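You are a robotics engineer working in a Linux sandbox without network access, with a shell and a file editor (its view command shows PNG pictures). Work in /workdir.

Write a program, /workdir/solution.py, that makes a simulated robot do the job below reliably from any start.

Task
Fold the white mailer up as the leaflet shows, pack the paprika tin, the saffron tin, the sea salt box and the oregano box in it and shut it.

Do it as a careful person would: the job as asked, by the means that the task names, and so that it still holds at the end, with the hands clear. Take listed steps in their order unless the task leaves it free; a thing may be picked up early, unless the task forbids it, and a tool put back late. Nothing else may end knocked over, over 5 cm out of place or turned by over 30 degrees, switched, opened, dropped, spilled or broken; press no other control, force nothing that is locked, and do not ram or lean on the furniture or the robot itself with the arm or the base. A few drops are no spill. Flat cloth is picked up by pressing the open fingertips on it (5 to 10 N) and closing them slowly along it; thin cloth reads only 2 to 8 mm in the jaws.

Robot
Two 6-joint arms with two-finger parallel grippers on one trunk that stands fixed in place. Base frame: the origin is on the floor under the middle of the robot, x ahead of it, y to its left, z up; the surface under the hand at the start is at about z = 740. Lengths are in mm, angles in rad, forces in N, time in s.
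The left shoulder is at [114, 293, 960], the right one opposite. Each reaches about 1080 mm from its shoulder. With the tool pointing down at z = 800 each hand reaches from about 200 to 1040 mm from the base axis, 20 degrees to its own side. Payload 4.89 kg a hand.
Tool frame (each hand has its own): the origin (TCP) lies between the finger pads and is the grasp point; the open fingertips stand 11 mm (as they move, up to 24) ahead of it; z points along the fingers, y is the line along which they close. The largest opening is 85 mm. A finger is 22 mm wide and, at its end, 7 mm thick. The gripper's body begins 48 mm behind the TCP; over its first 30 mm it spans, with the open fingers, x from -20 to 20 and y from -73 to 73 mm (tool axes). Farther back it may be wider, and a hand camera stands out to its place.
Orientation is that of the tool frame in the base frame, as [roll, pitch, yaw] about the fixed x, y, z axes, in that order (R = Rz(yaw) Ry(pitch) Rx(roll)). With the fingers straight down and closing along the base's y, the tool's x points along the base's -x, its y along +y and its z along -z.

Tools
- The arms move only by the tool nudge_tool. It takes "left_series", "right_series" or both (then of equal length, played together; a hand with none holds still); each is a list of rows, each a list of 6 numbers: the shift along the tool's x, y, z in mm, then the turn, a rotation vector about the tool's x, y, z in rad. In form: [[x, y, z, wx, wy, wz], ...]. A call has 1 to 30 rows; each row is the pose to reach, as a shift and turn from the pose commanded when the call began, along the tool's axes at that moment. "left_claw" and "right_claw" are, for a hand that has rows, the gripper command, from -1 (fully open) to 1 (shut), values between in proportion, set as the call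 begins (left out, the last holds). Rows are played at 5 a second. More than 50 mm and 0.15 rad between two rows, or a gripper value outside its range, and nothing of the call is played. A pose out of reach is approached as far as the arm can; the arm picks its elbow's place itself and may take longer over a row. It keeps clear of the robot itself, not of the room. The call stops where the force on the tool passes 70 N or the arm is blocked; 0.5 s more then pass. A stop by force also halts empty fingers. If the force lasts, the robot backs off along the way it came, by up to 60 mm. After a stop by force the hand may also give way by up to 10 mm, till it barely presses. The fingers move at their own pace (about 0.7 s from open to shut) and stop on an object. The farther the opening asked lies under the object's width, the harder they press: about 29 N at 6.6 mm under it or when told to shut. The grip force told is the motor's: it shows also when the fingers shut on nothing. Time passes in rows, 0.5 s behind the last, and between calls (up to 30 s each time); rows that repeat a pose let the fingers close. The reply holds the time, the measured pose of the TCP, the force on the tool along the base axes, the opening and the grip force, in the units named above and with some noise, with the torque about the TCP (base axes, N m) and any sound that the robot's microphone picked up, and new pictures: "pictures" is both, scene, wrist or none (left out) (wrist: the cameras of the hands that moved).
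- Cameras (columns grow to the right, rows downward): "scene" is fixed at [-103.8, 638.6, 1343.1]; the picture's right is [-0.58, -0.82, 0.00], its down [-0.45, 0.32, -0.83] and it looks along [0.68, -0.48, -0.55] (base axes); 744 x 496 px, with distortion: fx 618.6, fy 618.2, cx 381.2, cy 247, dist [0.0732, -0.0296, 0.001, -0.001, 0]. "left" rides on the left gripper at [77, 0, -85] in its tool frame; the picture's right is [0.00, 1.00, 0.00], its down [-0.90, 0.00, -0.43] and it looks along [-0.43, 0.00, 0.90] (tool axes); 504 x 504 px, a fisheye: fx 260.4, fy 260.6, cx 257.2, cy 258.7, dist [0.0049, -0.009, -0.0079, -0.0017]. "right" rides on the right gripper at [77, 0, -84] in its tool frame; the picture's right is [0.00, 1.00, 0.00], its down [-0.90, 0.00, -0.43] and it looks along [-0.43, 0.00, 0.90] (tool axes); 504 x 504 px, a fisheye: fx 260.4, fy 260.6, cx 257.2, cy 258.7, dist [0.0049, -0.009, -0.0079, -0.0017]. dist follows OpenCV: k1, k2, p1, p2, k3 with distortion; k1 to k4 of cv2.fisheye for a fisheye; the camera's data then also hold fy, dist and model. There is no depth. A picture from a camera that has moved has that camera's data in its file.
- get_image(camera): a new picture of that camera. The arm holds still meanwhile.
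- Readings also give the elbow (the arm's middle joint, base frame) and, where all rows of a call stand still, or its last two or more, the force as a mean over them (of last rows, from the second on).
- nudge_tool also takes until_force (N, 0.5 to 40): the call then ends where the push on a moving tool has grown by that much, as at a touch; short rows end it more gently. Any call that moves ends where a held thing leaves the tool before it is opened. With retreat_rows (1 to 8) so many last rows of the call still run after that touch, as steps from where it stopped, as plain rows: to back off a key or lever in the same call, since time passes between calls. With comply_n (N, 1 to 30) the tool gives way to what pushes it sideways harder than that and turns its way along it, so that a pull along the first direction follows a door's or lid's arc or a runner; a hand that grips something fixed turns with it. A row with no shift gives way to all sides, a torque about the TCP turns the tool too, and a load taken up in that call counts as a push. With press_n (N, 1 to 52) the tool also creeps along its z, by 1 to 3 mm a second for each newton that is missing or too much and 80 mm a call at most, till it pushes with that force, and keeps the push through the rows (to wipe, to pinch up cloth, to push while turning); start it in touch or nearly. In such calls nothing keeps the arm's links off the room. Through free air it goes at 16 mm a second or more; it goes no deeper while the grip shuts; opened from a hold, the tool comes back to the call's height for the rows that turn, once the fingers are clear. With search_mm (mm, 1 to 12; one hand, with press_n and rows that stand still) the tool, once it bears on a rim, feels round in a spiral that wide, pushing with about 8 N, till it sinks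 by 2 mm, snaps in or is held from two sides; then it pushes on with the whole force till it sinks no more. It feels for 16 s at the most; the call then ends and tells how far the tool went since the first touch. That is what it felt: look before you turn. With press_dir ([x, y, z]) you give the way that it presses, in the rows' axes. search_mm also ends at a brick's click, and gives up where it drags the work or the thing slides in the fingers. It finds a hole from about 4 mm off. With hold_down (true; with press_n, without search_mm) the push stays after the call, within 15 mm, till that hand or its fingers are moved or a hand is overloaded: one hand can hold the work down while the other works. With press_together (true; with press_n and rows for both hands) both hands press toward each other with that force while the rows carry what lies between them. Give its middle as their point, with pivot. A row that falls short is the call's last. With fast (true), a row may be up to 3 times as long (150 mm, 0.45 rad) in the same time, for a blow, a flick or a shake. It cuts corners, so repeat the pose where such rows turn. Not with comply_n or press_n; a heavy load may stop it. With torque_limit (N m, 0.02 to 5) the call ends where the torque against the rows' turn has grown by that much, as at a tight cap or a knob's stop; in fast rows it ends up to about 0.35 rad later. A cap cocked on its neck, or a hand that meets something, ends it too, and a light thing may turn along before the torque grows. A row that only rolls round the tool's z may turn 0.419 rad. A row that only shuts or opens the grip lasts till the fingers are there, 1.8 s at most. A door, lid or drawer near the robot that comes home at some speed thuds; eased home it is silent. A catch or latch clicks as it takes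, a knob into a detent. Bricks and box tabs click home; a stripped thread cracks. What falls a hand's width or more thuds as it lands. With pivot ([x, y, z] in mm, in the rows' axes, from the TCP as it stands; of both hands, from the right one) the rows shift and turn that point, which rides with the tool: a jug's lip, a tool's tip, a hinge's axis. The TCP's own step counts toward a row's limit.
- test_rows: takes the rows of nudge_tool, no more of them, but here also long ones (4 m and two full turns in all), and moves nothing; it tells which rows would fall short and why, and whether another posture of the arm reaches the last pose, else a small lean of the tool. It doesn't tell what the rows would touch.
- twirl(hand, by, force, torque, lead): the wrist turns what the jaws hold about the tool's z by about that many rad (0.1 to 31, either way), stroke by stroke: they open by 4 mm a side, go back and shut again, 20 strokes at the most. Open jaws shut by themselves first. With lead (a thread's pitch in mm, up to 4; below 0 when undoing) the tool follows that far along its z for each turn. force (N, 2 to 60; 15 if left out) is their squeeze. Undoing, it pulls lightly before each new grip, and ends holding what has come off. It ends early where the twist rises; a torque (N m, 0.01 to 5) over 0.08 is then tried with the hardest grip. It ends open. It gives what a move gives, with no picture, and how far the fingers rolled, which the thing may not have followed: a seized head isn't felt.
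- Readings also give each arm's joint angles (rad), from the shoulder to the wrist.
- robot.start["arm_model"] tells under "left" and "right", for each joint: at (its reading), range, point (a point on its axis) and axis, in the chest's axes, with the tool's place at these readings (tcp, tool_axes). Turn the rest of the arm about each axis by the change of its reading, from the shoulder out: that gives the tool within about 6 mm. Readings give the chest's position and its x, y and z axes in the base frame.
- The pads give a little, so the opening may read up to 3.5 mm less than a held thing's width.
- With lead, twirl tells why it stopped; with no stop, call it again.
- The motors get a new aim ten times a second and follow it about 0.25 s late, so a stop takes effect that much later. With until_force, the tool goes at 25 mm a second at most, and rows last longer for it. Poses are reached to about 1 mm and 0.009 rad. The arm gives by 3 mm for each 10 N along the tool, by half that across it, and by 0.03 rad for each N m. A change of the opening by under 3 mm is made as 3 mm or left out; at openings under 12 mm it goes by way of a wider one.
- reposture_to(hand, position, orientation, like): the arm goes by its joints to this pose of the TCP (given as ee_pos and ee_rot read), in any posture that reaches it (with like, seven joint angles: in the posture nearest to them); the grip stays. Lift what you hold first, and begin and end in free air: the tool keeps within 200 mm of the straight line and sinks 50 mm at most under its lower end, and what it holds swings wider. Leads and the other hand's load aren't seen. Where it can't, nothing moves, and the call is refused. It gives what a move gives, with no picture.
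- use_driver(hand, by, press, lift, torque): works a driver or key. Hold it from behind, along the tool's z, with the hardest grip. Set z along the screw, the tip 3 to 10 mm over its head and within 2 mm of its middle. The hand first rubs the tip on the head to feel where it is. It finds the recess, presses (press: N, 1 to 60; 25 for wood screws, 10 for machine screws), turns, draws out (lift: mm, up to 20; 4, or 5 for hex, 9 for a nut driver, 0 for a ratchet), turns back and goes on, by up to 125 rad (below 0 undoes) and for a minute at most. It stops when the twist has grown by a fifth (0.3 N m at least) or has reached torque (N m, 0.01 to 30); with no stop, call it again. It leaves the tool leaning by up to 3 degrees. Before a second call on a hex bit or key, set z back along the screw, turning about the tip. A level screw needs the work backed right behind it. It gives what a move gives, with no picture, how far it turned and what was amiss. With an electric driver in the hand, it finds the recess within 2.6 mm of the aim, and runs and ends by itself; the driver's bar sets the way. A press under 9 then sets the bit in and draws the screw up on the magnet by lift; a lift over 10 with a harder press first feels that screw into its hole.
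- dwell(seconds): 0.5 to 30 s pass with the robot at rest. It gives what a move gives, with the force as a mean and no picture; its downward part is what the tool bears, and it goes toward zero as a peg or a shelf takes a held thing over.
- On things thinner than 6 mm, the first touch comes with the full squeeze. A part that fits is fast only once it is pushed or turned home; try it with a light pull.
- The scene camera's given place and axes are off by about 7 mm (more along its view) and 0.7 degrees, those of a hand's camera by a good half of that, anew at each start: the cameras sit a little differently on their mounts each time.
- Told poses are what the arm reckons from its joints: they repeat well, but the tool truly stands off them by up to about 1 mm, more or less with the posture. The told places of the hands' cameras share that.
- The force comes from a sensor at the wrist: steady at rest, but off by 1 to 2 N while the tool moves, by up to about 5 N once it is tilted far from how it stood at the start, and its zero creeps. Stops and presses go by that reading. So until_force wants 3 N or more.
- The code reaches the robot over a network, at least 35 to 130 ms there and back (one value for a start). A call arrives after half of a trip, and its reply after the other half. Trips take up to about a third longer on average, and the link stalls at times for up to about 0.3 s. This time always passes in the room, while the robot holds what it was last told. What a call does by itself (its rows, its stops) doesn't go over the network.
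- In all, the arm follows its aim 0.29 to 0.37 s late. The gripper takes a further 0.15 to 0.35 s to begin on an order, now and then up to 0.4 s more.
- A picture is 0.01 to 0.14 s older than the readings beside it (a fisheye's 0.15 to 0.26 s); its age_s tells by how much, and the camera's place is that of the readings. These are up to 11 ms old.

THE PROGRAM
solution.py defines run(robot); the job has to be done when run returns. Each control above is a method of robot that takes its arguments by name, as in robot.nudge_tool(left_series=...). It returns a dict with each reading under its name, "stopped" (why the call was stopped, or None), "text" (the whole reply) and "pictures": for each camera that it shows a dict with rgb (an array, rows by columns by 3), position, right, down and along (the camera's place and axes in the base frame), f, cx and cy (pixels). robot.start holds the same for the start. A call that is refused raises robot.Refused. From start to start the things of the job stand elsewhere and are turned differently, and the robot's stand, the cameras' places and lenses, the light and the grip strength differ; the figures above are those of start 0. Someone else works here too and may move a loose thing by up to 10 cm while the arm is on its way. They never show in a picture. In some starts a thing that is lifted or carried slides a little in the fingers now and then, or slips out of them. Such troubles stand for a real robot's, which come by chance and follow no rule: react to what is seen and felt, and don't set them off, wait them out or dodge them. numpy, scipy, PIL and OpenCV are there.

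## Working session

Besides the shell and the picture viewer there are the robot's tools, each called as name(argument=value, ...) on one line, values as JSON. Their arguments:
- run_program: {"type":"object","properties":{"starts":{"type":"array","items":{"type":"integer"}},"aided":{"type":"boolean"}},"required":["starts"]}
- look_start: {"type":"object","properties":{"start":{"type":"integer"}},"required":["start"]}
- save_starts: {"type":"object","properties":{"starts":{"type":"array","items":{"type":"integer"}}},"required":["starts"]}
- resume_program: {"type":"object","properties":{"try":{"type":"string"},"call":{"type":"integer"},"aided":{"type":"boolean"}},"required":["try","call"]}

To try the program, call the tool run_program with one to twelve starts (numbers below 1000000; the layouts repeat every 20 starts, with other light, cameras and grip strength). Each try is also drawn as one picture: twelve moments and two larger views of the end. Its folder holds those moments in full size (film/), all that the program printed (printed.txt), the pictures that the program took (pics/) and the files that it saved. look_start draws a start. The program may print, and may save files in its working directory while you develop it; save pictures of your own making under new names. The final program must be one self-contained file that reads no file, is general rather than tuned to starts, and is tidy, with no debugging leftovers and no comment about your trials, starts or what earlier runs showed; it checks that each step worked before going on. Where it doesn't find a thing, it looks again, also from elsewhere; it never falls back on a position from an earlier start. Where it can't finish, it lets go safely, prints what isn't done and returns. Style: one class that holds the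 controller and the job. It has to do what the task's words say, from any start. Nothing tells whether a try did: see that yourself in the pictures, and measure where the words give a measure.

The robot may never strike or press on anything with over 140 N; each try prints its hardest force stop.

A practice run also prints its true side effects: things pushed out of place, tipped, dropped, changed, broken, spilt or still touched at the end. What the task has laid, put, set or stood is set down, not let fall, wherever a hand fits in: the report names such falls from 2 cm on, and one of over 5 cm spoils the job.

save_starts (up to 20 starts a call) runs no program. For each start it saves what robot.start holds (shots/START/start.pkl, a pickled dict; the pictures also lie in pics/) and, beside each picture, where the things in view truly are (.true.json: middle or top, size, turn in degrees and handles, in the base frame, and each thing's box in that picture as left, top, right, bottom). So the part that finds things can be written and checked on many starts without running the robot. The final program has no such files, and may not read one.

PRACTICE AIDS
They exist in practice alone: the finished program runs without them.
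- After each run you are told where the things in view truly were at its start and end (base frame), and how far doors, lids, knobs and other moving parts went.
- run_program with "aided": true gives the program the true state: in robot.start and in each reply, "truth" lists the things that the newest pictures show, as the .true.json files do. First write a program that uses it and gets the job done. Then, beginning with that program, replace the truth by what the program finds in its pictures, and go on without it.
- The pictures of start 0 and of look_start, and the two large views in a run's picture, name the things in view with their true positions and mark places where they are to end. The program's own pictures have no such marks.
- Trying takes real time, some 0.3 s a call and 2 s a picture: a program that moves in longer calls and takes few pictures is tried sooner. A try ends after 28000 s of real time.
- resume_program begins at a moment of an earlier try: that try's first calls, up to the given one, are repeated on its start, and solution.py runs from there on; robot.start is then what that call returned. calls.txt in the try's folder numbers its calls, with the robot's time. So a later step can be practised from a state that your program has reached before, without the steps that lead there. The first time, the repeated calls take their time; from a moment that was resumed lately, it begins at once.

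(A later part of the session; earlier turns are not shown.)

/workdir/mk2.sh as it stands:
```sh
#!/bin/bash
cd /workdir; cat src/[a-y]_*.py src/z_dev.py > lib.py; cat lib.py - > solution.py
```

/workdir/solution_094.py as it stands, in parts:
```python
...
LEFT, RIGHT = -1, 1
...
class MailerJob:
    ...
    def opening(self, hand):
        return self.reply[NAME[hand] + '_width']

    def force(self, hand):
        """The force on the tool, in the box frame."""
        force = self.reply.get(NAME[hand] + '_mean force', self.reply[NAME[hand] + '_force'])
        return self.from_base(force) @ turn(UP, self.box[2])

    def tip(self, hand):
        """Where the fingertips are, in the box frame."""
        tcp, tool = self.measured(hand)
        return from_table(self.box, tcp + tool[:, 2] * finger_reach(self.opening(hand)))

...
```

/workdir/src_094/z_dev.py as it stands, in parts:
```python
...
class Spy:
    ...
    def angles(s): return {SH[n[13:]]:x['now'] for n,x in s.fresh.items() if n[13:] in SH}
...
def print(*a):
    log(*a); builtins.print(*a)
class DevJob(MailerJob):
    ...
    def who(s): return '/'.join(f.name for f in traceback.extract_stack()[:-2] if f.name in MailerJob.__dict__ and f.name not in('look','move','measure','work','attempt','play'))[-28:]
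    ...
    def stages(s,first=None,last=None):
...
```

```bash
cd /workdir && sed -n 1,480p solution.py
```

```text
"""Folds a roll-end mailer from its flat blank, packs four things in it and shuts it.

Lengths are in mm and angles in degrees. Two frames are used, both with z = 0 on the table top:
  table frame: u to the robot's right, v ahead of it;
  box frame:   origin in the middle of the mailer's floor, u along its front wall, v toward its lid.
A pose is (point between the fingertips, tool axes as columns). A hand is named by the sign of u on its side.
"""
from functools import partial

import cv2
import numpy as np
from scipy.ndimage import distance_transform_edt, map_coordinates
from scipy.optimize import least_squares
from scipy.spatial.transform import Rotation

LEFT, RIGHT = -1, 1
HANDS = (LEFT, RIGHT)
NAME = {LEFT: 'left', RIGHT: 'right'}
TABLE_Z = 740.0
TABLE = np.zeros(3)                 # a frame is given as (u, v, turn) in the table frame
UP = np.array([0.0, 0.0, 1.0])
CARD = 2.7                          # thickness of the board; creases turn about its middle
LAYER = 18.5                        # height of one layer of things
GRIP_HEIGHT = 8.0                   # of the fingertips over the underside of a thing that they take
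WRIST, NEAREST = 260.0, 286.0       # the wrist's distance from the fingertips, and its least from the shoulder's axis
PALE = np.array([-0.5, 0.5, 0.5], np.float32)   # a mix of r, g, b that sets white board, also in shade, off from wood
MAP_STEP = 4.0
MAP = np.stack(np.meshgrid(np.arange(-640, 640, MAP_STEP), np.arange(120, 1120, MAP_STEP), indexing='ij'), -1)

# name: length, width, height, and its place in the box (u, layer), in packing order
THINGS = {
    'paprika tin': (64, 40, 19, -26, 0),
    'saffron tin': (52, 36, 17, 29, 0),
    'sea salt box': (62, 40, 19, 29, 1),
    'oregano box': (64, 40, 18, -26, 1),
}


def blank_panels():
    """name: (parent, point on the crease, outward direction, convex outline), all in the flat blank."""
    panels = {
        'floor': (None, None, None, [(-88.3, -51.5), (88.3, -51.5), (88.3, 51.5), (-88.3, 51.5)]),
        'front': ('floor', (0, -51.5), (0, -1), [(-85, -51.5), (-85, -104.7), (85, -104.7), (85, -51.5)]),
        'back': ('floor', (0, 51.5), (0, 1), [(-85, 51.5), (-85, 104.6), (85, 104.6), (85, 51.5)]),
        'lid': ('back', (0, 104.6), (0, 1), [(-77, 104.6), (-77, 204.2), (77, 204.2), (77, 104.6)]),
        'flap': ('lid', (0, 204.2), (0, 1), [(-72.7, 204.2), (-72.7, 234), (-67.5, 246.5), (-55, 251.7),
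                                             (55, 251.7), (67.5, 246.5), (72.7, 234), (72.7, 204.2)]),
    }
    ear = [(85, 54.3), (128, 54.3), (132.6, 58.5), (132.6, 86.9), (107.5, 101.2), (85, 102.5)]
    for s in HANDS:
        for name, parent, outline in (
                ('outer', 'floor', [(88.3, -53.1), (141.2, -53.1), (141.2, 53.1), (88.3, 53.1)]),
                ('top', ('outer', s), [(141.2, -51), (148, -49), (148, 49), (141.2, 51)]),
                ('inner', ('top', s), [(148, -49), (199.6, -46.1), (199.6, 46.1), (148, 49)]),
                ('back ear', 'back', ear),
                ('front ear', 'front', [(u, -v) for u, v in ear]),
                ('wing', 'lid', [(77, 107), (100, 117.5), (113, 132), (121.2, 150), (121.2, 182.5), (77, 197.7)])):
            panels[name, s] = (parent, (s * outline[0][0], 0), (s, 0), [(s * u, v) for u, v in outline])
    return panels


PANELS = blank_panels()
FLAT = {name: 0.0 for name in PANELS}
BALANCE = np.array([0.0, 48.0, 0.0])    # the flat blank's centre of mass
# pairs of opposite inside corners of the blank's outline: two fingertips that stand there cage it
NOOKS = np.array([[(-s * 132.6, -53.1, 0), (s * u, v, 0)] for s in HANDS for u, v in ((132.6, 53.1), (77, 197.7))])


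def sin(a):
    return np.sin(np.radians(a))


def cos(a):
    return np.cos(np.radians(a))


def vec(*xyz):
    return np.array(xyz, float)


def unit(a):
    return a / np.linalg.norm(a, axis=-1, keepdims=True)


def wrap(a, period=360):
    return (a + period / 2) % period - period / 2


def steps(a, b, size):
    """Evenly spaced values from just after a up to b."""
    return np.linspace(a, b, int(abs(b - a) / size) + 2)[1:]


def turn(axis, a):
    k = np.array([[0, -axis[2], axis[1]], [axis[2], 0, -axis[0]], [-axis[1], axis[0], 0]], float)
    return np.eye(3) + sin(a) * k + (1 - cos(a)) * k @ k


def axes(z, y):
    """Tool axes with the fingers along z, closing along y."""
    z, y = vec(*z), vec(*y)
    return np.column_stack([np.cross(y, z), y, z])


def down(spin=0.0, lean_u=0.0, lean_v=0.0):
    """Fingers down and camera toward -v, spun about the vertical, then the wrist leant toward +u and +v."""
    return turn((0, 1, 0), lean_u) @ turn((1, 0, 0), -lean_v) @ turn(UP, spin) @ axes(-UP, (-1, 0, 0))


def way_round(start, end):
    """The rotation vector (rad, tool axes) from one tool attitude to another that does not pass the wrist's stop."""
    rotvec = Rotation.from_matrix(start.T @ end).as_rotvec()
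    a, b = (Rotation.from_matrix(tool @ down().T).as_quat() for tool in (start, end))
    angle = np.linalg.norm(rotvec)
    return rotvec * (1 - 2 * np.pi / angle) if angle > 1.5 and a @ b * a[3] * b[3] < 0 else rotvec


def to_table(frame, points):
    return np.asarray(points, float) @ turn(UP, frame[2]).T + (frame[0], frame[1], 0)


def from_table(frame, points):
    return (np.asarray(points, float) - (frame[0], frame[1], 0)) @ turn(UP, frame[2])


def fold(angles):
    """name: (rotation, shift) that takes each panel from the flat blank to its place at these crease angles."""
    placed = {'floor': (np.eye(3), np.zeros(3))}
    for name, (parent, point, out, _) in PANELS.items():
        if parent:
            rot, shift = placed[parent]
            own, pivot = turn((out[1], -out[0], 0), angles.get(name, 0)), vec(*point, CARD / 2)
            placed[name] = rot @ own, shift + rot @ (pivot - own @ pivot)
    return placed


def on_panel(name, angles, point, tool=np.eye(3)):
    """A pose given in the flat blank, carried along with a panel."""
    rot, shift = fold(angles)[name]
    return rot @ vec(*point) + shift, rot @ tool


def finger_reach(width):
    """How far the fingertips stand ahead of the TCP at this opening."""
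    return np.sqrt(57.5 ** 2 - (width / 2 - 5.7) ** 2) - 33.1


def hand_balls(tip, tool, width):
    """Balls that enclose a hand at this pose: their middles and radii. The first 13 are the gripper's."""
    w, balls = width / 2, [(0, 0, -90, 36)]
    for s in HANDS:
        balls += [(0, s * (w + 6), z, 15) for z in (-5, -17, -29)]
        balls += [(0, s * (w + 15), -47, 22), (0, s * (w / 2 + 42), -70, 22), (0, s * 55, -92, 24)]
    balls = np.array(balls + [(75, 0, -118, 40)] + [(0, 0, z, 58) for z in range(-130, -320, -30)])
    return tip + balls[:, :3] @ tool.T, balls[:, 3]


def rim_points():
    """Points along all panels' outlines in the flat blank: their panels' numbers, places and directions."""
    rims = []
    for number, (name, (_, _, _, outline)) in enumerate(PANELS.items()):
        for a, b in zip(outline, outline[1:] + outline[:1]):
            a, b = vec(*a, 0), vec(*b, 0)
            for k in np.linspace(0, 1, int(np.linalg.norm(b - a) / 4) + 1)[1:-1]:
                p = a + (b - a) * k
                if not (name == 'front' and abs(p[0]) < 13 or name[0] == 'inner' and abs(p[1]) < 12):   # notch, tab
                    rims.append((number, p, unit(b - a)))
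    return tuple(map(np.array, zip(*rims)))


def panel_planes(outline):
    """The planes that bound a panel: their outward normals, their offsets, and which are white (faces and creases)."""
    corners = np.c_[outline, np.zeros(len(outline))]
    normals = unit(np.cross(np.roll(corners, -1, 0) - corners, UP))
    normals *= np.sign(((corners - corners.mean(0)) * normals).sum(1))[:, None]
    beyond = (corners + np.roll(corners, -1, 0) + normals)[:, :2] / 2
    creases = [any(cv2.pointPolygonTest(np.float32(other[3]), tuple(point), False) > 0 for other in PANELS.values())
               for point in beyond]
    return np.vstack([UP, -UP, normals]), np.r_[CARD, 0, (normals * corners).sum(1)], np.r_[True, True, creases]


RIM_PANEL, RIM_POINT, RIM_ALONG = rim_points()
PLANES = [panel_planes(panel[3]) for panel in PANELS.values()]


def place_rims(angles, numbers, flat):
    rots, shifts = map(np.array, zip(*fold(angles).values()))
    return np.einsum('nij,nj->ni', rots[numbers], flat) + shifts[numbers]


def cell(points):
    """The map's cells under these points, as an index."""
    index = np.round((np.asarray(points)[..., :2] - MAP[0, 0]) / MAP_STEP).astype(int)
    index = np.clip(index, 0, np.array(MAP.shape[:2]) - 1)
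    return index[..., 0], index[..., 1]


def blobs(mask):
    """The convex outlines of a mask's patches, in cells, the largest first."""
    outlines = cv2.findContours(mask.astype(np.uint8), cv2.RETR_EXTERNAL, cv2.CHAIN_APPROX_SIMPLE)[0]
    return sorted((cv2.convexHull(outline) for outline in outlines), key=cv2.contourArea, reverse=True)


def patch(frame, half_u, half_v):
    """The map's cells that a rectangle covers."""
    local = (MAP - frame[:2]) @ turn(UP, frame[2])[:2, :2]
    return (abs(local[..., 0]) <= half_u) & (abs(local[..., 1]) <= half_v)


def overlap(a, size_a, b, size_b):
    """Whether two rectangles overlap, each given by its frame and its size along u and v."""
    first, second = ((tuple(map(float, frame[:2])), tuple(map(float, size)), float(frame[2]))
                     for frame, size in ((a, size_a), (b, size_b)))
    return cv2.rotatedRectangleIntersection(first, second)[0] != cv2.INTERSECT_NONE


def distance_to(mask):
    return distance_transform_edt(~mask) * MAP_STEP if mask.any() else np.full(mask.shape, 1e3)


class Trouble(Exception):
    """A step did not work."""


def require(condition, complaint):
    if not condition:
        raise Trouble(complaint)


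class MailerJob:
    def __init__(self, robot):
        self.robot = robot
        self.reply = robot.start
        self.tcp, self.tool, self.width = {}, {}, {}        # as last commanded, in the table frame
        for hand in HANDS:
            self.take_measured(hand)
            self.width[hand] = min(85.0, self.opening(hand))
        self.mount = {hand: np.zeros(6) for hand in HANDS}  # each camera's turn (rad) and shift on its mount
        self.white = {hand: np.full(3, 200.0) for hand in HANDS}
        self.box = TABLE.copy()
        self.angles = dict(FLAT)
        self.loose = set()                                  # the creases that are neither flat nor locked
        self.on_table = self.to_leaflet = None              # maps of the distance to the table's edge and the leaflet
        self.things = {}                                    # name: (u, v, turn of its long side), table frame
        self.packed = []
        self.laden = None                                   # the hand that holds a thing
        self.holding = {}                                   # hand: where it holds the mailer down
        self.clicks = 0                                     # heard so far
        self.retrying = False
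        self.shoulder = {hand: self.from_base(robot.start['arm_model'][NAME[hand]]['point'][0])[:2] for hand in HANDS}

    # ------------------------------------------------------------------ readings and moves

    @staticmethod
    def from_base(v, point=False):
        return vec(-v[1], v[0], v[2] - (TABLE_Z if point else 0))

    def measured(self, hand):
        rot = Rotation.from_euler('xyz', self.reply[NAME[hand] + '_ee_rot']).as_matrix()
        return self.from_base(self.reply[NAME[hand] + '_ee_pos'], True), turn(UP, 90) @ rot

    def take_measured(self, hand):
        self.tcp[hand], self.tool[hand] = self.measured(hand)

    def nudge_box(self, u, v):
        """Notes that the mailer has been pushed along its own axes."""
        self.box = np.r_[to_table(self.box, (u, v, 0))[:2], self.box[2]]

    def opening(self, hand):
        return self.reply[NAME[hand] + '_width']

    def force(self, hand):
        """The force on the tool, in the box frame."""
        force = self.reply.get(NAME[hand] + '_mean force', self.reply[NAME[hand] + '_force'])
        return self.from_base(force) @ turn(UP, self.box[2])

    def tip(self, hand):
        """Where the fingertips are, in the box frame."""
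        tcp, tool = self.measured(hand)
        return from_table(self.box, tcp + tool[:, 2] * finger_reach(self.opening(hand)))

    def pose(self, hand, frame=None):
        """The pose last commanded."""
        frame = self.box if frame is None else frame
        tip = self.tcp[hand] + self.tool[hand][:, 2] * finger_reach(self.width[hand])
        return from_table(frame, tip), turn(UP, -frame[2]) @ self.tool[hand]

    def plan_rows(self, ways, frame, step, rest):
        """TCP poses, as many for each hand, that lead through the hands' ways in even steps."""
        legs = max(len(way) for way in ways.values())
        rows = {hand: [(self.tcp[hand], self.tool[hand])] for hand in ways}
        for i in range(legs):
            goals = {}
            for hand, way in ways.items():
                tip, tool = way[min(i, len(way) - 1)]
                tool = turn(UP, frame[2]) @ tool
                p, r = rows[hand][-1]
                shift = to_table(frame, tip) - tool[:, 2] * finger_reach(self.width[hand]) - p
                goals[hand] = p, r, shift, way_round(r, tool)
            n = max(int(max(np.linalg.norm(d) / step, np.linalg.norm(w) / 0.12)) + 1 for _, _, d, w in goals.values())
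            for hand, (p, r, d, w) in goals.items():
                rows[hand] += [(p + d * k / n, r @ Rotation.from_rotvec(w * k / n).as_matrix())
                               for k in range(1, n + 1)]
        return {hand: way[1:] + way[-1:] * rest for hand, way in rows.items()}

    def play(self, ways, width=None, frame=None, step=30.0, rest=1, carrying=False, roughly=False, **options):
        """Moves the hands along their ways (hand: pose or list of poses). Tells whether a touch or a slip ended it."""
        ways = {hand: way if isinstance(way, list) else [way] for hand, way in ways.items()}
        if width is not None:
            for hand in ways:
                self.width[hand] = width
                options[NAME[hand] + '_claw'] = float(1 - 2 * width / 85)
        rows = self.plan_rows(ways, self.box if frame is None else frame, step, rest)
        done, total = 0, len(next(iter(rows.values())))
        while done < total:
            for hand, way in rows.items():
                p0, r0 = self.tcp[hand], self.tool[hand]
                options[NAME[hand] + '_series'] = [
                    np.r_[r0.T @ (p - p0), Rotation.from_matrix(r0.T @ r).as_rotvec()].tolist()
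                    for p, r in way[done:done + 30]]
            try:
                self.reply = self.robot.nudge_tool(**options)
            except self.robot.Refused as refusal:
                raise Trouble(f'a move was refused: {refusal}')
            self.clicks += 'click' in self.reply['text']
            stop = self.reply['stopped']
            for hand, way in rows.items():
                self.tcp[hand], self.tool[hand] = way[min(done + 30, total) - 1]
                miss = np.linalg.norm(self.measured(hand)[0] - self.tcp[hand])
                short = 'out of reach' in self.reply['text'] and miss > 1.5
                if stop or short or 'press_n' in options:
                    self.take_measured(hand)
                if short and not roughly:
                    stop = stop or 'a pose was out of reach'
            if not stop:
                done += 30
            elif 'as much as was asked' in stop or (carrying and 'held thing' in stop):
                return True
            elif 'held thing' in stop:          # a panel has sprung out of the fingers, which does no harm
                gaps = [[np.linalg.norm(p - self.tcp[hand]) + 200 * np.linalg.norm(r - self.tool[hand])
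                         for p, r in way[done:done + 30]] for hand, way in rows.items()]
                done += int(np.sum(gaps, 0).argmin())
            else:
                raise Trouble(f'the arm was stopped: {stop}')
        return False

    def move(self, hand, way, width=None, **options):
        return self.play({hand: way}, width, **options)

    def shift(self, hand, by, width=None, **options):
        tip, tool = self.pose(hand)
        return self.move(hand, (tip + by, tool), width, **options)

    def grip(self, hand, width, rest=4):
        """Sets the opening; the fingertips keep their depth."""
        self.shift(hand, 0, width, rest=rest)

    def lower(self, hand, depth, force=4.0, step=1.5):
        """Lowers the hand till it touches something, and tells whether it did."""
        return self.shift(hand, -UP * depth, step=step, until_force=force)

    def press(self, hand, force, rest=6, **options):
        tip, tool = self.pose(hand)
        self.move(hand, (tip, tool), rest=rest, press_n=force, press_dir=(-UP @ tool).tolist(), **options)

    def hold(self, hand, point, tool, force):
        """Keeps the mailer pressed to the table with shut fingers; the other hand sees that they are in place."""
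        if hand in self.holding:
            if self.holding[hand] == point:
                return
            self.release(hand)
        for _ in range(3):
            self.move(hand, [(vec(*point[:2], z), tool) for z in (120, 70)], 0)
            if not self.move(hand, (vec(*point) + UP * 8, tool), step=5, until_force=8) and self.lower(hand, 16):
                self.press(hand, force, rest=8, hold_down=True)
                self.holding[hand] = point
                self.look([-hand])
                if np.linalg.norm(self.tip(hand)[:2] - point[:2]) < 12:
                    return
            self.release(hand, 90)
            self.look(HANDS)
        raise Trouble('the mailer could not be held down')

    def release(self, hand, height=40):
        """Ends a push straight upward, so that the mailer is not dragged."""
        self.holding.pop(hand, None)
        self.shift(hand, UP * height, step=10, rest=2)
        self.take_measured(hand)

    # ------------------------------------------------------------------ cameras

    def snap(self, hand):
        """A picture from a hand's camera, with what is needed to measure in it."""
        picture = self.robot.get_image(camera=NAME[hand])['pictures'][NAME[hand]]
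        rgb = np.asarray(picture['rgb'], np.float32)
        view = {
            'hand': hand, 'rgb': rgb, 'light': cv2.GaussianBlur(rgb @ PALE, (0, 0), 0.6),
            'position': self.from_base(picture['position'], True),
            'axes': np.column_stack([self.from_base(picture[k]) for k in ('right', 'down', 'along')]),
            'f': vec(picture['f'], picture.get('fy', picture['f'])), 'centre': vec(picture['cx'], picture['cy']),
            'dist': vec(*picture.get('dist', [0] * 4)),
        }
        view['clear'] = self.clear_pixels(view)
        return view

    def camera(self, view):
        mount = self.mount[view['hand']]
        return view['position'] + view['axes'] @ mount[3:], view['axes'] @ Rotation.from_rotvec(mount[:3]).as_matrix()

    def project(self, view, points):
        position, rot = self.camera(view)
        local = (points - position) @ rot
        radius = np.hypot(local[..., 0], local[..., 1]) + 1e-9
        angle = np.arctan2(radius, local[..., 2])
        scale = angle * np.polyval(np.r_[view['dist'][::-1], 1], np.minimum(angle, 1.2) ** 2) / radius
        return view['centre'] + view['f'] * local[..., :2] * scale[..., None]

    def clear_pixels(self, view):
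        """Marks the pixels inside the lens's circle that no gripper covers."""
        rows, columns = view['light'].shape
        clear = np.zeros((rows, columns), np.uint8)
        cv2.circle(clear, (columns // 2, rows // 2), rows // 2 - 10, 1, -1)
        position = self.camera(view)[0]
        for hand in HANDS:
            (tcp, tool), width = self.measured(hand), self.opening(hand)
            balls = list(zip(*hand_balls(tcp + tool[:, 2] * finger_reach(width), tool, width)))
            for middle, radius in balls[:13] if hand == view['hand'] else balls:
                size = view['f'][0] * np.arcsin(min(1, radius / np.linalg.norm(middle - position)))
                cv2.circle(clear, tuple(int(k) for k in self.project(view, middle)), int(size * 1.05) + 3, 0, -1)
        return clear

    @staticmethod
    def sample(image, pixels):
        return map_coordinates(image, [pixels[..., 1], pixels[..., 0]], order=1)

    def from_above(self, view, grid, height):
        """The picture laid on a level grid, and where it is clear."""
        pixels = self.project(view, np.dstack([grid, np.full(grid.shape[:2], height)])).astype(np.float32)
        clear = cv2.remap(view['clear'], pixels, None, cv2.INTER_NEAREST) > 0
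        return cv2.remap(view['rgb'], pixels, None, cv2.INTER_LINEAR), clear

    @staticmethod
    def aim(target, distance, bearing, slant):
        """The pose from which a hand's camera sees the target beside the fingers. Bearing 0 is from the front."""
        tool = turn(UP, bearing) @ down(0, 0, 8 - slant)
        camera = vec(*target) + distance * turn(UP, bearing) @ vec(0, -sin(slant), cos(slant))
        return camera + tool @ (-77, 0, 109), tool

    # ------------------------------------------------------------------ measuring the mailer

    @staticmethod
    def first_hit(placed, origin, rays):
        """For each ray: the number of the first panel that it meets (or -1), and how white that face should look."""
        nearest, seen, whiteness = np.full(len(rays), np.inf), np.full(len(rays), -1), np.zeros(len(rays))
        for number, ((rot, shift), (normals, offsets, white)) in enumerate(zip(placed.values(), PLANES)):
            rate = rays @ rot @ normals.T + 1e-12
            reach = (offsets - normals @ ((origin - shift) @ rot)) / rate
            entries = np.where(rate < 0, reach, -np.inf)
            entry = entries.max(1)
            hit = (entry > 0) & (entry < np.where(rate > 0, reach, np.inf).min(1)) & (entry < nearest)
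            lit = np.where(normals @ rot[2] > 0.2, 1, 0.25)
            nearest[hit], seen[hit], whiteness[hit] = entry[hit], number, (white * lit)[entries[hit].argmax(1)]
        return seen, whiteness

    def rims(self, view, box, angles):
        """Points where this view should show white board against a cut edge or the table.

        Gives their panels' numbers, places in the flat blank, pixels, directions to the dark side and weights.
        """
        numbers, flat = np.tile(RIM_PANEL, 2), np.vstack([RIM_POINT, RIM_POINT + UP * CARD])
        points = place_rims(angles, numbers, flat)
        along = place_rims(angles, numbers, flat + np.tile(RIM_ALONG, (2, 1))) - points
        pixels = self.project(view, to_table(box, points))
        keep = self.sample(view['clear'], pixels) > 0
        numbers, flat, points, along, pixels = (x[keep] for x in (numbers, flat, points, along, pixels))
        placed, origin = fold(angles), from_table(box, self.camera(view)[0])
        rays = unit(points - origin)
        across = unit(np.cross(rays, along)) / view['f'][0]
        hits = [self.first_hit(placed, origin, rays + k * across) for k in (-1.5, -0.5, 0.5, 1.5)]
        seen, whiteness = map(np.array, zip(*hits))
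```

```bash
cd /workdir && ./mk2.sh <<'E'
class J(DevJob):
    def measure(s,views,scans=None,cases=()):
        ok=super().measure(views,scans,cases)
        if 'draw_walls' in s.who():
            A=s.robot.angles()
            print(s.robot.n,'draw','F',round(s.angles['front'],1),A.get('front'),'B',round(s.angles['back'],1),A.get('back'),'tip',np.round(s.tip(LEFT),1),'w',round(s.opening(LEFT),1),'f',np.round(s.force(LEFT),1))
        return ok
def run(robot):
    J(robot).stages(None,'lockR')
E
sed -n 480,640p solution_094.py
```

```text
        seen, whiteness = map(np.array, zip(*hits))
        white = whiteness > 0
        keep = (white[0] == white[1]) & (white[1] != white[2]) & (white[2] == white[3]) & (seen[1:3] == numbers).any(0)
        normal = unit(self.project(view, to_table(box, points + along * 0.1)) - pixels)[:, ::-1] * (1, -1)
        beside = self.project(view, to_table(box, origin + (rays + across) * 100)) - pixels
        normal *= (np.sign((normal * beside).sum(1)) * np.where(white[0], 1, -1))[:, None]
        return numbers[keep], flat[keep], pixels[keep], normal[keep], whiteness.max(0)[keep]

    def find_edges(self, view, pixels, normal, reach):
        """The best step from light to dark along each normal: its offset in pixels, and whether there is one."""
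        offsets = np.arange(-reach - 0.75, reach + 0.8, 0.25)
        light = self.sample(view['light'], pixels[:, None] + normal[:, None] * offsets[:, None])
        fall = (light[:, :-6] - light[:, 6:]) / (self.white[view['hand']] @ PALE)
        offsets = offsets[3:-3]
        peaks = np.zeros_like(fall)
        peaks[:, 1:-1] = fall[:, 1:-1] * ((fall[:, 1:-1] >= fall[:, :-2]) & (fall[:, 1:-1] >= fall[:, 2:]))
        best = (peaks * (1 - 0.5 * (offsets / reach) ** 2)).argmax(1)
        return offsets[best], peaks[np.arange(len(best)), best] > 0.06

    def fit(self, views, free=(), reaches=(8, 5, 3, 2), calibrate=False):
        """Fits the box pose, the free creases and, if asked, the cameras' mounts to the edges in the views."""
        free = list(free)
        start = np.r_[self.box, [self.angles[n] for n in free]]
        spread = np.r_[10, 10, 5, [10] * len(free)]
        if calibrate:
            start = np.r_[start, np.zeros(12)]
            spread = np.r_[spread, [0.006, 0.006, 0.006, 3, 3, 3] * 2]

        def adopt(x):
            x = start + x * spread
            self.box = x[:3]
            self.angles.update(zip(free, x[3:]))
            if calibrate:
                self.mount = {LEFT: x[-12:-6], RIGHT: x[-6:]}

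        def misses(x):
            adopt(x)
            result = [x]
            for view, numbers, flat, target, normal in matches:
                points = to_table(self.box, place_rims(self.angles, numbers, flat))
                result.append(((self.project(view, points) - target) * normal).sum(1))
            return np.concatenate(result)

        x, bounds = np.zeros(len(start)), np.full(len(start), np.inf)
        bounds[3:3 + len(free)] = 1.2
        if calibrate:
            x[-12:] = np.r_[self.mount[LEFT], self.mount[RIGHT]] / spread[-12:]
        for reach in reaches:
            matches = []
            for view in views:
                numbers, flat, pixels, normal, _ = self.rims(view, self.box, self.angles)
                offset, found = self.find_edges(view, pixels, normal, reach)
                target = pixels + normal * offset[:, None]
                matches.append((view, numbers[found], flat[found], target[found], normal[found]))
            x = least_squares(misses, x, bounds=(-bounds, bounds), loss='cauchy', f_scale=reach / 3,
                              max_nfev=15, xtol=1e-4).x
            adopt(x)

    def support(self, views, angles, slack):
        """How many rim points lie on an edge in the views, and the weight of those that do not."""
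        hits = misses = 0
        for view in views:
            _, _, pixels, normal, weight = self.rims(view, self.box, angles)
            offset, found = self.find_edges(view, pixels, normal, slack + 1)
            found &= abs(offset) <= slack
            hits, misses = hits + found.sum(), misses + weight[~found].sum()
        return hits, misses

    def agreement(self, views):
        hits, misses = self.support(views, self.angles, 1.0)
        return hits / max(hits + misses, 60)

    def choose(self, views, cases):
        """Adopts the case (crease: angle) that the views bear out best."""
        self.angles.update(max(cases, key=lambda case: np.subtract(*self.support(views, {**self.angles, **case}, 2.0))))

    def search_box(self, views, radius, swing):
        """Moves the box pose to where its rims have the most contrast, for a mailer that has been pushed."""
        shifts = np.arange(-radius, radius + 1, 5.0)
        shifts = np.stack(np.meshgrid(shifts, shifts, [0.0]), -1).reshape(-1, 1, 3)
        spins = np.arange(-swing, swing + 1, 4.0)
        contrast = np.zeros((len(spins), len(shifts)))
        for view in views:
            numbers, flat, _, normal, _ = (x[::3] for x in self.rims(view, self.box, self.angles))
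            points = place_rims(self.angles, numbers, flat)
            light = np.minimum(view['light'] / (self.white[view['hand']] @ PALE), 0.55)
            for i, spin in enumerate(spins):
                pixels = self.project(view, to_table(self.box + UP * spin, points) + shifts)
                step = self.sample(light, pixels - 3.5 * normal) - self.sample(light, pixels + 3.5 * normal)
                contrast[i] += (step * self.sample(view['clear'], pixels)).sum(1)
        i, k = np.unravel_index(contrast.argmax(), contrast.shape)
        self.box = self.box + shifts[k, 0] + UP * spins[i]

    def measure(self, views, scans=None, cases=()):
        """Measures the mailer and tells whether it was seen.

        Cases are shapes that it may have instead of the expected one.
        Scans (crease: range) name creases that may stand at any angle.
        """
        box, angles, results = self.box, self.angles, []
        free = [name for name in PANELS if name in self.loose]
        choices = [[{name: a} for a in range(low, high + 1, 4)] for name, (low, high) in (scans or {}).items()]
        choices += [cases] if cases else []
        for radius, swing in ((0, 0), (30, 12), (110, 32)):
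            self.box, self.angles = box.copy(), dict(angles)
            if radius:
                self.search_box(views, radius, swing)
            if choices:
                self.fit(views, [name for name in free if not any(name in choice[0] for choice in choices)], (6, 3))
            for choice in choices:
                self.choose(views, [{}, *choice])
            self.fit(views, free)
            results.append((self.agreement(views), self.box, self.angles))
            if results[-1][0] > 0.7:
                break
        quality, self.box, self.angles = max(results, key=lambda result: result[0])
        if quality < 0.52:
            self.box, self.angles = box, angles
        return quality >= 0.52

    def look(self, hands, expect=None, scans=None, cases=()):
        """Takes the hands to where they see the whole mailer, and measures it; from elsewhere too, if that fails."""
        self.angles.update(expect or {})
        self.loose.update(scans or {})
        for distance, bearing, slant in ((300, 65, 40), (380, 45, 35), (380, 90, 45)):
            poses = {s: self.aim((*self.box[:2], 20), distance, s * bearing, slant) for s in hands}
            self.play(poses, 0, TABLE, rest=3, roughly=True)
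            if self.measure([self.snap(s) for s in HANDS], scans, cases):
                return
        raise Trouble('the mailer was lost from sight')

    def glance(self, hand):
        """Measures the mailer anew if a hand that stands by sees that it has been moved."""
        box = self.box
        moved = not self.measure([self.snap(hand)]) or abs(self.box - box).max() > 5
        if moved:
            self.look([hand])
        else:
            self.box = box

    def stand_by(self, hand):
        """Takes a hand out of the other one's way, with its camera on the mailer."""
        self.move(hand, self.aim((*self.box[:2], 20), 420, hand * 75, 48), 0, frame=TABLE, rest=2)

    def find_flat_blank(self, views):
        """Matches the flat blank's outline, at every turn, against the views laid on the table."""
        layers = []
        for view in views:
            rgb, clear = self.from_above(view, MAP, CARD)
            blue = rgb[..., 2] / np.percentile(rgb[clear, 2], 97)
            layers.append(np.where(clear, np.clip(blue * 4 - 2.2, -1, 1), np.nan))
        seen = ~np.isnan(layers).all(0)
        white = np.zeros(seen.shape, np.float32)
        white[seen] = np.nanmedian(np.array(layers)[:, seen], 0)
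        half, best = 72, (0.0, None)
        white = cv2.copyMakeBorder(white, *[half] * 4, cv2.BORDER_CONSTANT, value=0)
        for spin in range(-180, 180, 3):
            shape = self.blank_mask(vec(0, 0, spin), -half * MAP_STEP, (2 * half + 1,) * 2)
            ring = cv2.dilate(shape, np.ones((11, 11))) - shape
            template = (shape / shape.sum() - ring / ring.sum()).astype(np.float32)
            score = cv2.matchTemplate(white, template, cv2.TM_CCORR) / 2
```

run_program(starts=[45,47], aided=true)

```text
start 45: the program ran to its end; ended at 578 s after 262 calls; force stops 0; side effects: none; picture: runs/097_start45/film.png
truly, at the start (base frame, mm): white mailer middle [484.0, -52.0, 741.0], turned -105.0 degrees; paprika tin middle [471.0, 355.0, 749.0], turned -150.0 degrees; white mailer inside top [488.0, -53.0, 743.0], turned -105.0 degrees; saffron tin middle [396.0, -334.0, 748.0], turned -162.0 degrees; sea salt box middle [498.0, -296.0, 749.0], turned -43.0 degrees; oregano box middle [620.0, 182.0, 749.0], turned -131.0 degrees; white mailer right lid wing middle [609.0, -186.0, 741.0], turned to 0.0 degrees (shut 90.0, open 0.0); white mailer left inner wall middle [529.0, 115.0, 741.0], turned to -0.0 degrees (shut 90.0, open 0.0); white mailer right back ear middle [530.0, -176.0, 741.0], turned to 0.0 degrees (shut 90.0, open 0.0); white mailer left wall top middle [522.0, 87.0, 741.0], turned to -0.0 degrees (shut 90.0, open 0.0); white mailer tuck flap middle [703.0, -112.0, 741.0], turned to -0.0 degrees (shut 90.0, open 0.0); mailer leaflet middle [890.0, -115.0, 873.0], turned -104.0 degrees; white mailer left back ear middle [586.0, 31.0, 741.0], turned to 0.0 degrees (shut 90.0, open 0.0); white mailer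 left outer wall middle [514.0, 59.0, 741.0], turned to -0.0 degrees (shut 90.0, open 0.0); white mailer lid middle [633.0, -93.0, 741.0], turned to -0.0 degrees (shut 90.0, open 0.0); white mailer right inner wall middle [439.0, -220.0, 741.0], turned to -0.0 degrees (shut 90.0, open 0.0)
truly, at the end (base frame, mm): white mailer middle [523.0, 0.0, 741.0], turned -91.0 degrees; paprika tin middle [415.0, 355.0, 749.0], turned 180.0 degrees; white mailer inside top [527.0, 0.0, 743.0], turned -91.0 degrees; saffron tin middle [396.0, -334.0, 748.0], turned -162.0 degrees; sea salt box middle [623.0, -296.0, 749.0], turned 0.0 degrees; oregano box middle [627.0, 263.0, 749.0], turned 180.0 degrees; white mailer right lid wing middle [600.0, -98.0, 838.0], turned to 0.0 degrees (shut 90.0, open 0.0); white mailer right wall top middle [521.0, -85.0, 794.0], turned to 94.8 degrees (shut 90.0, open 0.0); white mailer tuck flap middle [638.0, -2.0, 900.0], turned to -0.0 degrees (shut 90.0, open 0.0); white mailer lid middle [601.0, -1.0, 838.0], turned to -28.7 degrees (shut 90.0, open 0.0); white mailer right inner wall middle [521.0, -81.0, 768.0], turned to 84.4 degrees (shut 90.0, open 0.0); white mailer right outer wall middle [521.0, -89.0, 768.0], turned to 89.5 degrees (shut 90.0, open 0.0); white mailer front wall middle [470.0, 1.0, 768.0], turned to 88.0 degrees (shut 90.0, open 0.0); white mailer back wall middle [575.0, -1.0, 768.0], turned to 88.3 degrees (shut 90.0, open 0.0); white mailer left lid wing middle [603.0, 95.0, 838.0], turned to 0.0 degrees (shut 90.0, open 0.0); white mailer left front ear middle [494.0, 90.0, 767.0], turned to 79.2 degrees (shut 90.0, open 0.0)
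truly, parts that move: white mailer right lid wing turns from 90 (shut) to 0 (open) degrees: 0 at the start, 0 to 0 on the way, 0 at the end; white mailer left inner wall turns from 90 (shut) to 0 (open) degrees: -0 at the start, -0 to -0 on the way, -0 at the end; white mailer right back ear turns from 90 (shut) to 0 (open) degrees: 0 at the start, -12.2 to 144.1 on the way, 89.4 at the end; white mailer left wall top turns from 90 (shut) to 0 (open) degrees: -0 at the start, -0 to -0 on the way, -0 at the end; white mailer tuck flap turns from 90 (shut) to 0 (open) degrees: -0 at the start, -0 to -0 on the way, -0 at the end; white mailer left back ear turns from 90 (shut) to 0 (open) degrees: 0 at the start, 0 to 144.3 on the way, 80.3 at the end; white mailer left outer wall turns from 90 (shut) to 0 (open) degrees: -0 at the start, -0 to 0.9 on the way, 0.9 at the end; white mailer lid turns from 90 (shut) to 0 (open) degrees: -0 at the start, -53.5 to -0 on the way, -28.7 at the end
84 fold_front/stand_up/prise OFF right 7.2 [ 13. -95.  37.] [  4. -21.  13.]
189 draw F 74.4 74.4 B 69.7 None tip [-61.9 -30.  198.6] w 0.0 f [-0.1  2.4  0.3]
202 draw F 86.7 86.6 B 84.6 85.0 tip [-90.1  -0.6  47.1] w 37.2 f [ 0.  -0.   5.6]
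206 draw F 87.7 87.4 B 85.1 85.5 tip [-89.9  -0.2  46.3] w 38.0 f [-1.   0.2  8. ]
210 draw F 88.5 88.4 B 85.4 86.3 tip [-89.8   0.3  46. ] w 38.4 f [0.4 0.1 9.4]
Trouble with the right side wall: front and back wall are not upright.
  at 210 [] 
224 draw F 77.7 77.9 B 74.1 None tip [-62.9 -30.7 198.7] w 0.0 f [-0.2  1.2  0.2]
237 draw F 87.1 87.1 B 87.2 87.6 tip [-90.1   0.5  47. ] w 36.8 f [-0.7 -0.   6.3]

start 47: the program ran to its end; ended at 559 s after 244 calls; force stops 0; side effects: none; picture: runs/097_start47/film.png
truly, at the start (base frame, mm): white mailer middle [652.0, 24.0, 741.0], turned -99.0 degrees; paprika tin middle [540.0, 337.0, 749.0], turned 152.0 degrees; white mailer inside top [656.0, 23.0, 743.0], turned -99.0 degrees; saffron tin middle [654.0, -232.0, 748.0], turned -51.0 degrees; sea salt box middle [507.0, -342.0, 749.0], turned -172.0 degrees; oregano box middle [683.0, 389.0, 749.0], turned 119.0 degrees; white mailer left inner wall middle [678.0, 196.0, 741.0], turned to -0.0 degrees (shut 90.0, open 0.0); white mailer left wall top middle [674.0, 167.0, 741.0], turned to -0.0 degrees (shut 90.0, open 0.0); white mailer left outer wall middle [669.0, 138.0, 741.0], turned to -0.0 degrees (shut 90.0, open 0.0); white mailer right inner wall middle [626.0, -148.0, 741.0], turned to -0.0 degrees (shut 90.0, open 0.0); white mailer left front ear middle [593.0, 142.0, 741.0], turned to -0.0 degrees (shut 90.0, open 0.0); white mailer right wall top middle [631.0, -119.0, 741.0], turned to -0.0 degrees (shut 90.0, open 0.0); white mailer left back ear middle [744.0, 119.0, 741.0], turned to 0.0 degrees (shut 90.0, open 0.0); white mailer right back ear middle [712.0, -93.0, 741.0], turned to 0.0 degrees (shut 90.0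, open 0.0); white mailer right outer wall middle [635.0, -90.0, 741.0], turned to -0.0 degrees (shut 90.0, open 0.0); white mailer right lid wing middle [791.0, -94.0, 741.0], turned to 0.0 degrees (shut 90.0, open 0.0)
truly, at the end (base frame, mm): white mailer middle [575.0, 1.0, 742.0], turned -91.0 degrees; paprika tin middle [496.0, 432.0, 749.0], turned -180.0 degrees; white mailer inside top [579.0, 1.0, 743.0], turned -91.0 degrees; saffron tin middle [675.0, -264.0, 748.0], turned -45.0 degrees; sea salt box middle [506.0, -431.0, 749.0], turned -180.0 degrees; oregano box middle [683.0, 389.0, 749.0], turned 119.0 degrees; white mailer right lid wing middle [652.0, -96.0, 838.0], turned to 0.0 degrees (shut 90.0, open 0.0); white mailer right wall top middle [574.0, -84.0, 794.0], turned to 94.9 degrees (shut 90.0, open 0.0); white mailer tuck flap middle [690.0, 0.0, 900.0], turned to -0.0 degrees (shut 90.0, open 0.0); white mailer lid middle [653.0, 0.0, 838.0], turned to -29.4 degrees (shut 90.0, open 0.0); white mailer right inner wall middle [574.0, -81.0, 768.0], turned to 84.3 degrees (shut 90.0, open 0.0); white mailer right outer wall middle [574.0, -88.0, 768.0], turned to 89.5 degrees (shut 90.0, open 0.0); white mailer front wall middle [523.0, 1.0, 768.0], turned to 89.1 degrees (shut 90.0, open 0.0); white mailer back wall middle [627.0, 0.0, 768.0], turned to 88.9 degrees (shut 90.0, open 0.0); white mailer left lid wing middle [654.0, 96.0, 838.0], turned to 0.0 degrees (shut 90.0, open 0.0); white mailer left front ear middle [546.0, 91.0, 767.0], turned to 78.1 degrees (shut 90.0, open 0.0)
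truly, parts that move: white mailer left inner wall turns from 90 (shut) to 0 (open) degrees: -0 at the start, -0 to -0 on the way, -0 at the end; white mailer left wall top turns from 90 (shut) to 0 (open) degrees: -0 at the start, -0 to -0 on the way, -0 at the end; white mailer left outer wall turns from 90 (shut) to 0 (open) degrees: -0 at the start, -0 to 1.2 on the way, 0.9 at the end; white mailer right inner wall turns from 90 (shut) to 0 (open) degrees: -0 at the start, -0 to 109 on the way, 84.3 at the end; white mailer left front ear turns from 90 (shut) to 0 (open) degrees: -0 at the start, -0.1 to 144.6 on the way, 78.1 at the end; white mailer right wall top turns from 90 (shut) to 0 (open) degrees: -0 at the start, -0 to 99.3 on the way, 94.9 at the end; white mailer left back ear turns from 90 (shut) to 0 (open) degrees: 0 at the start, 0 to 145.7 on the way, 81.1 at the end; white mailer right back ear turns from 90 (shut) to 0 (open) degrees: 0 at the start, -11.8 to 145.9 on the way, 89.4 at the end
54 make_room/park/carry STOP stopped in row 7 (right hand): the held thing left the tool; the commanded pose is now the measured 
101 fold_front/stand_up/prise OFF right 7.2 [ 12. -95.  37.] [  6. -22.  13.]
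206 draw F 73.9 74.0 B 70.3 None tip [-61.9 -29.6 198.5] w 0.0 f [-0.6  0.8  0.2]
219 draw F 89.7 89.5 B 89.6 89.0 tip [-90.7   0.2  42.2] w 38.8 f [-0.9  0.4  5.2]
```

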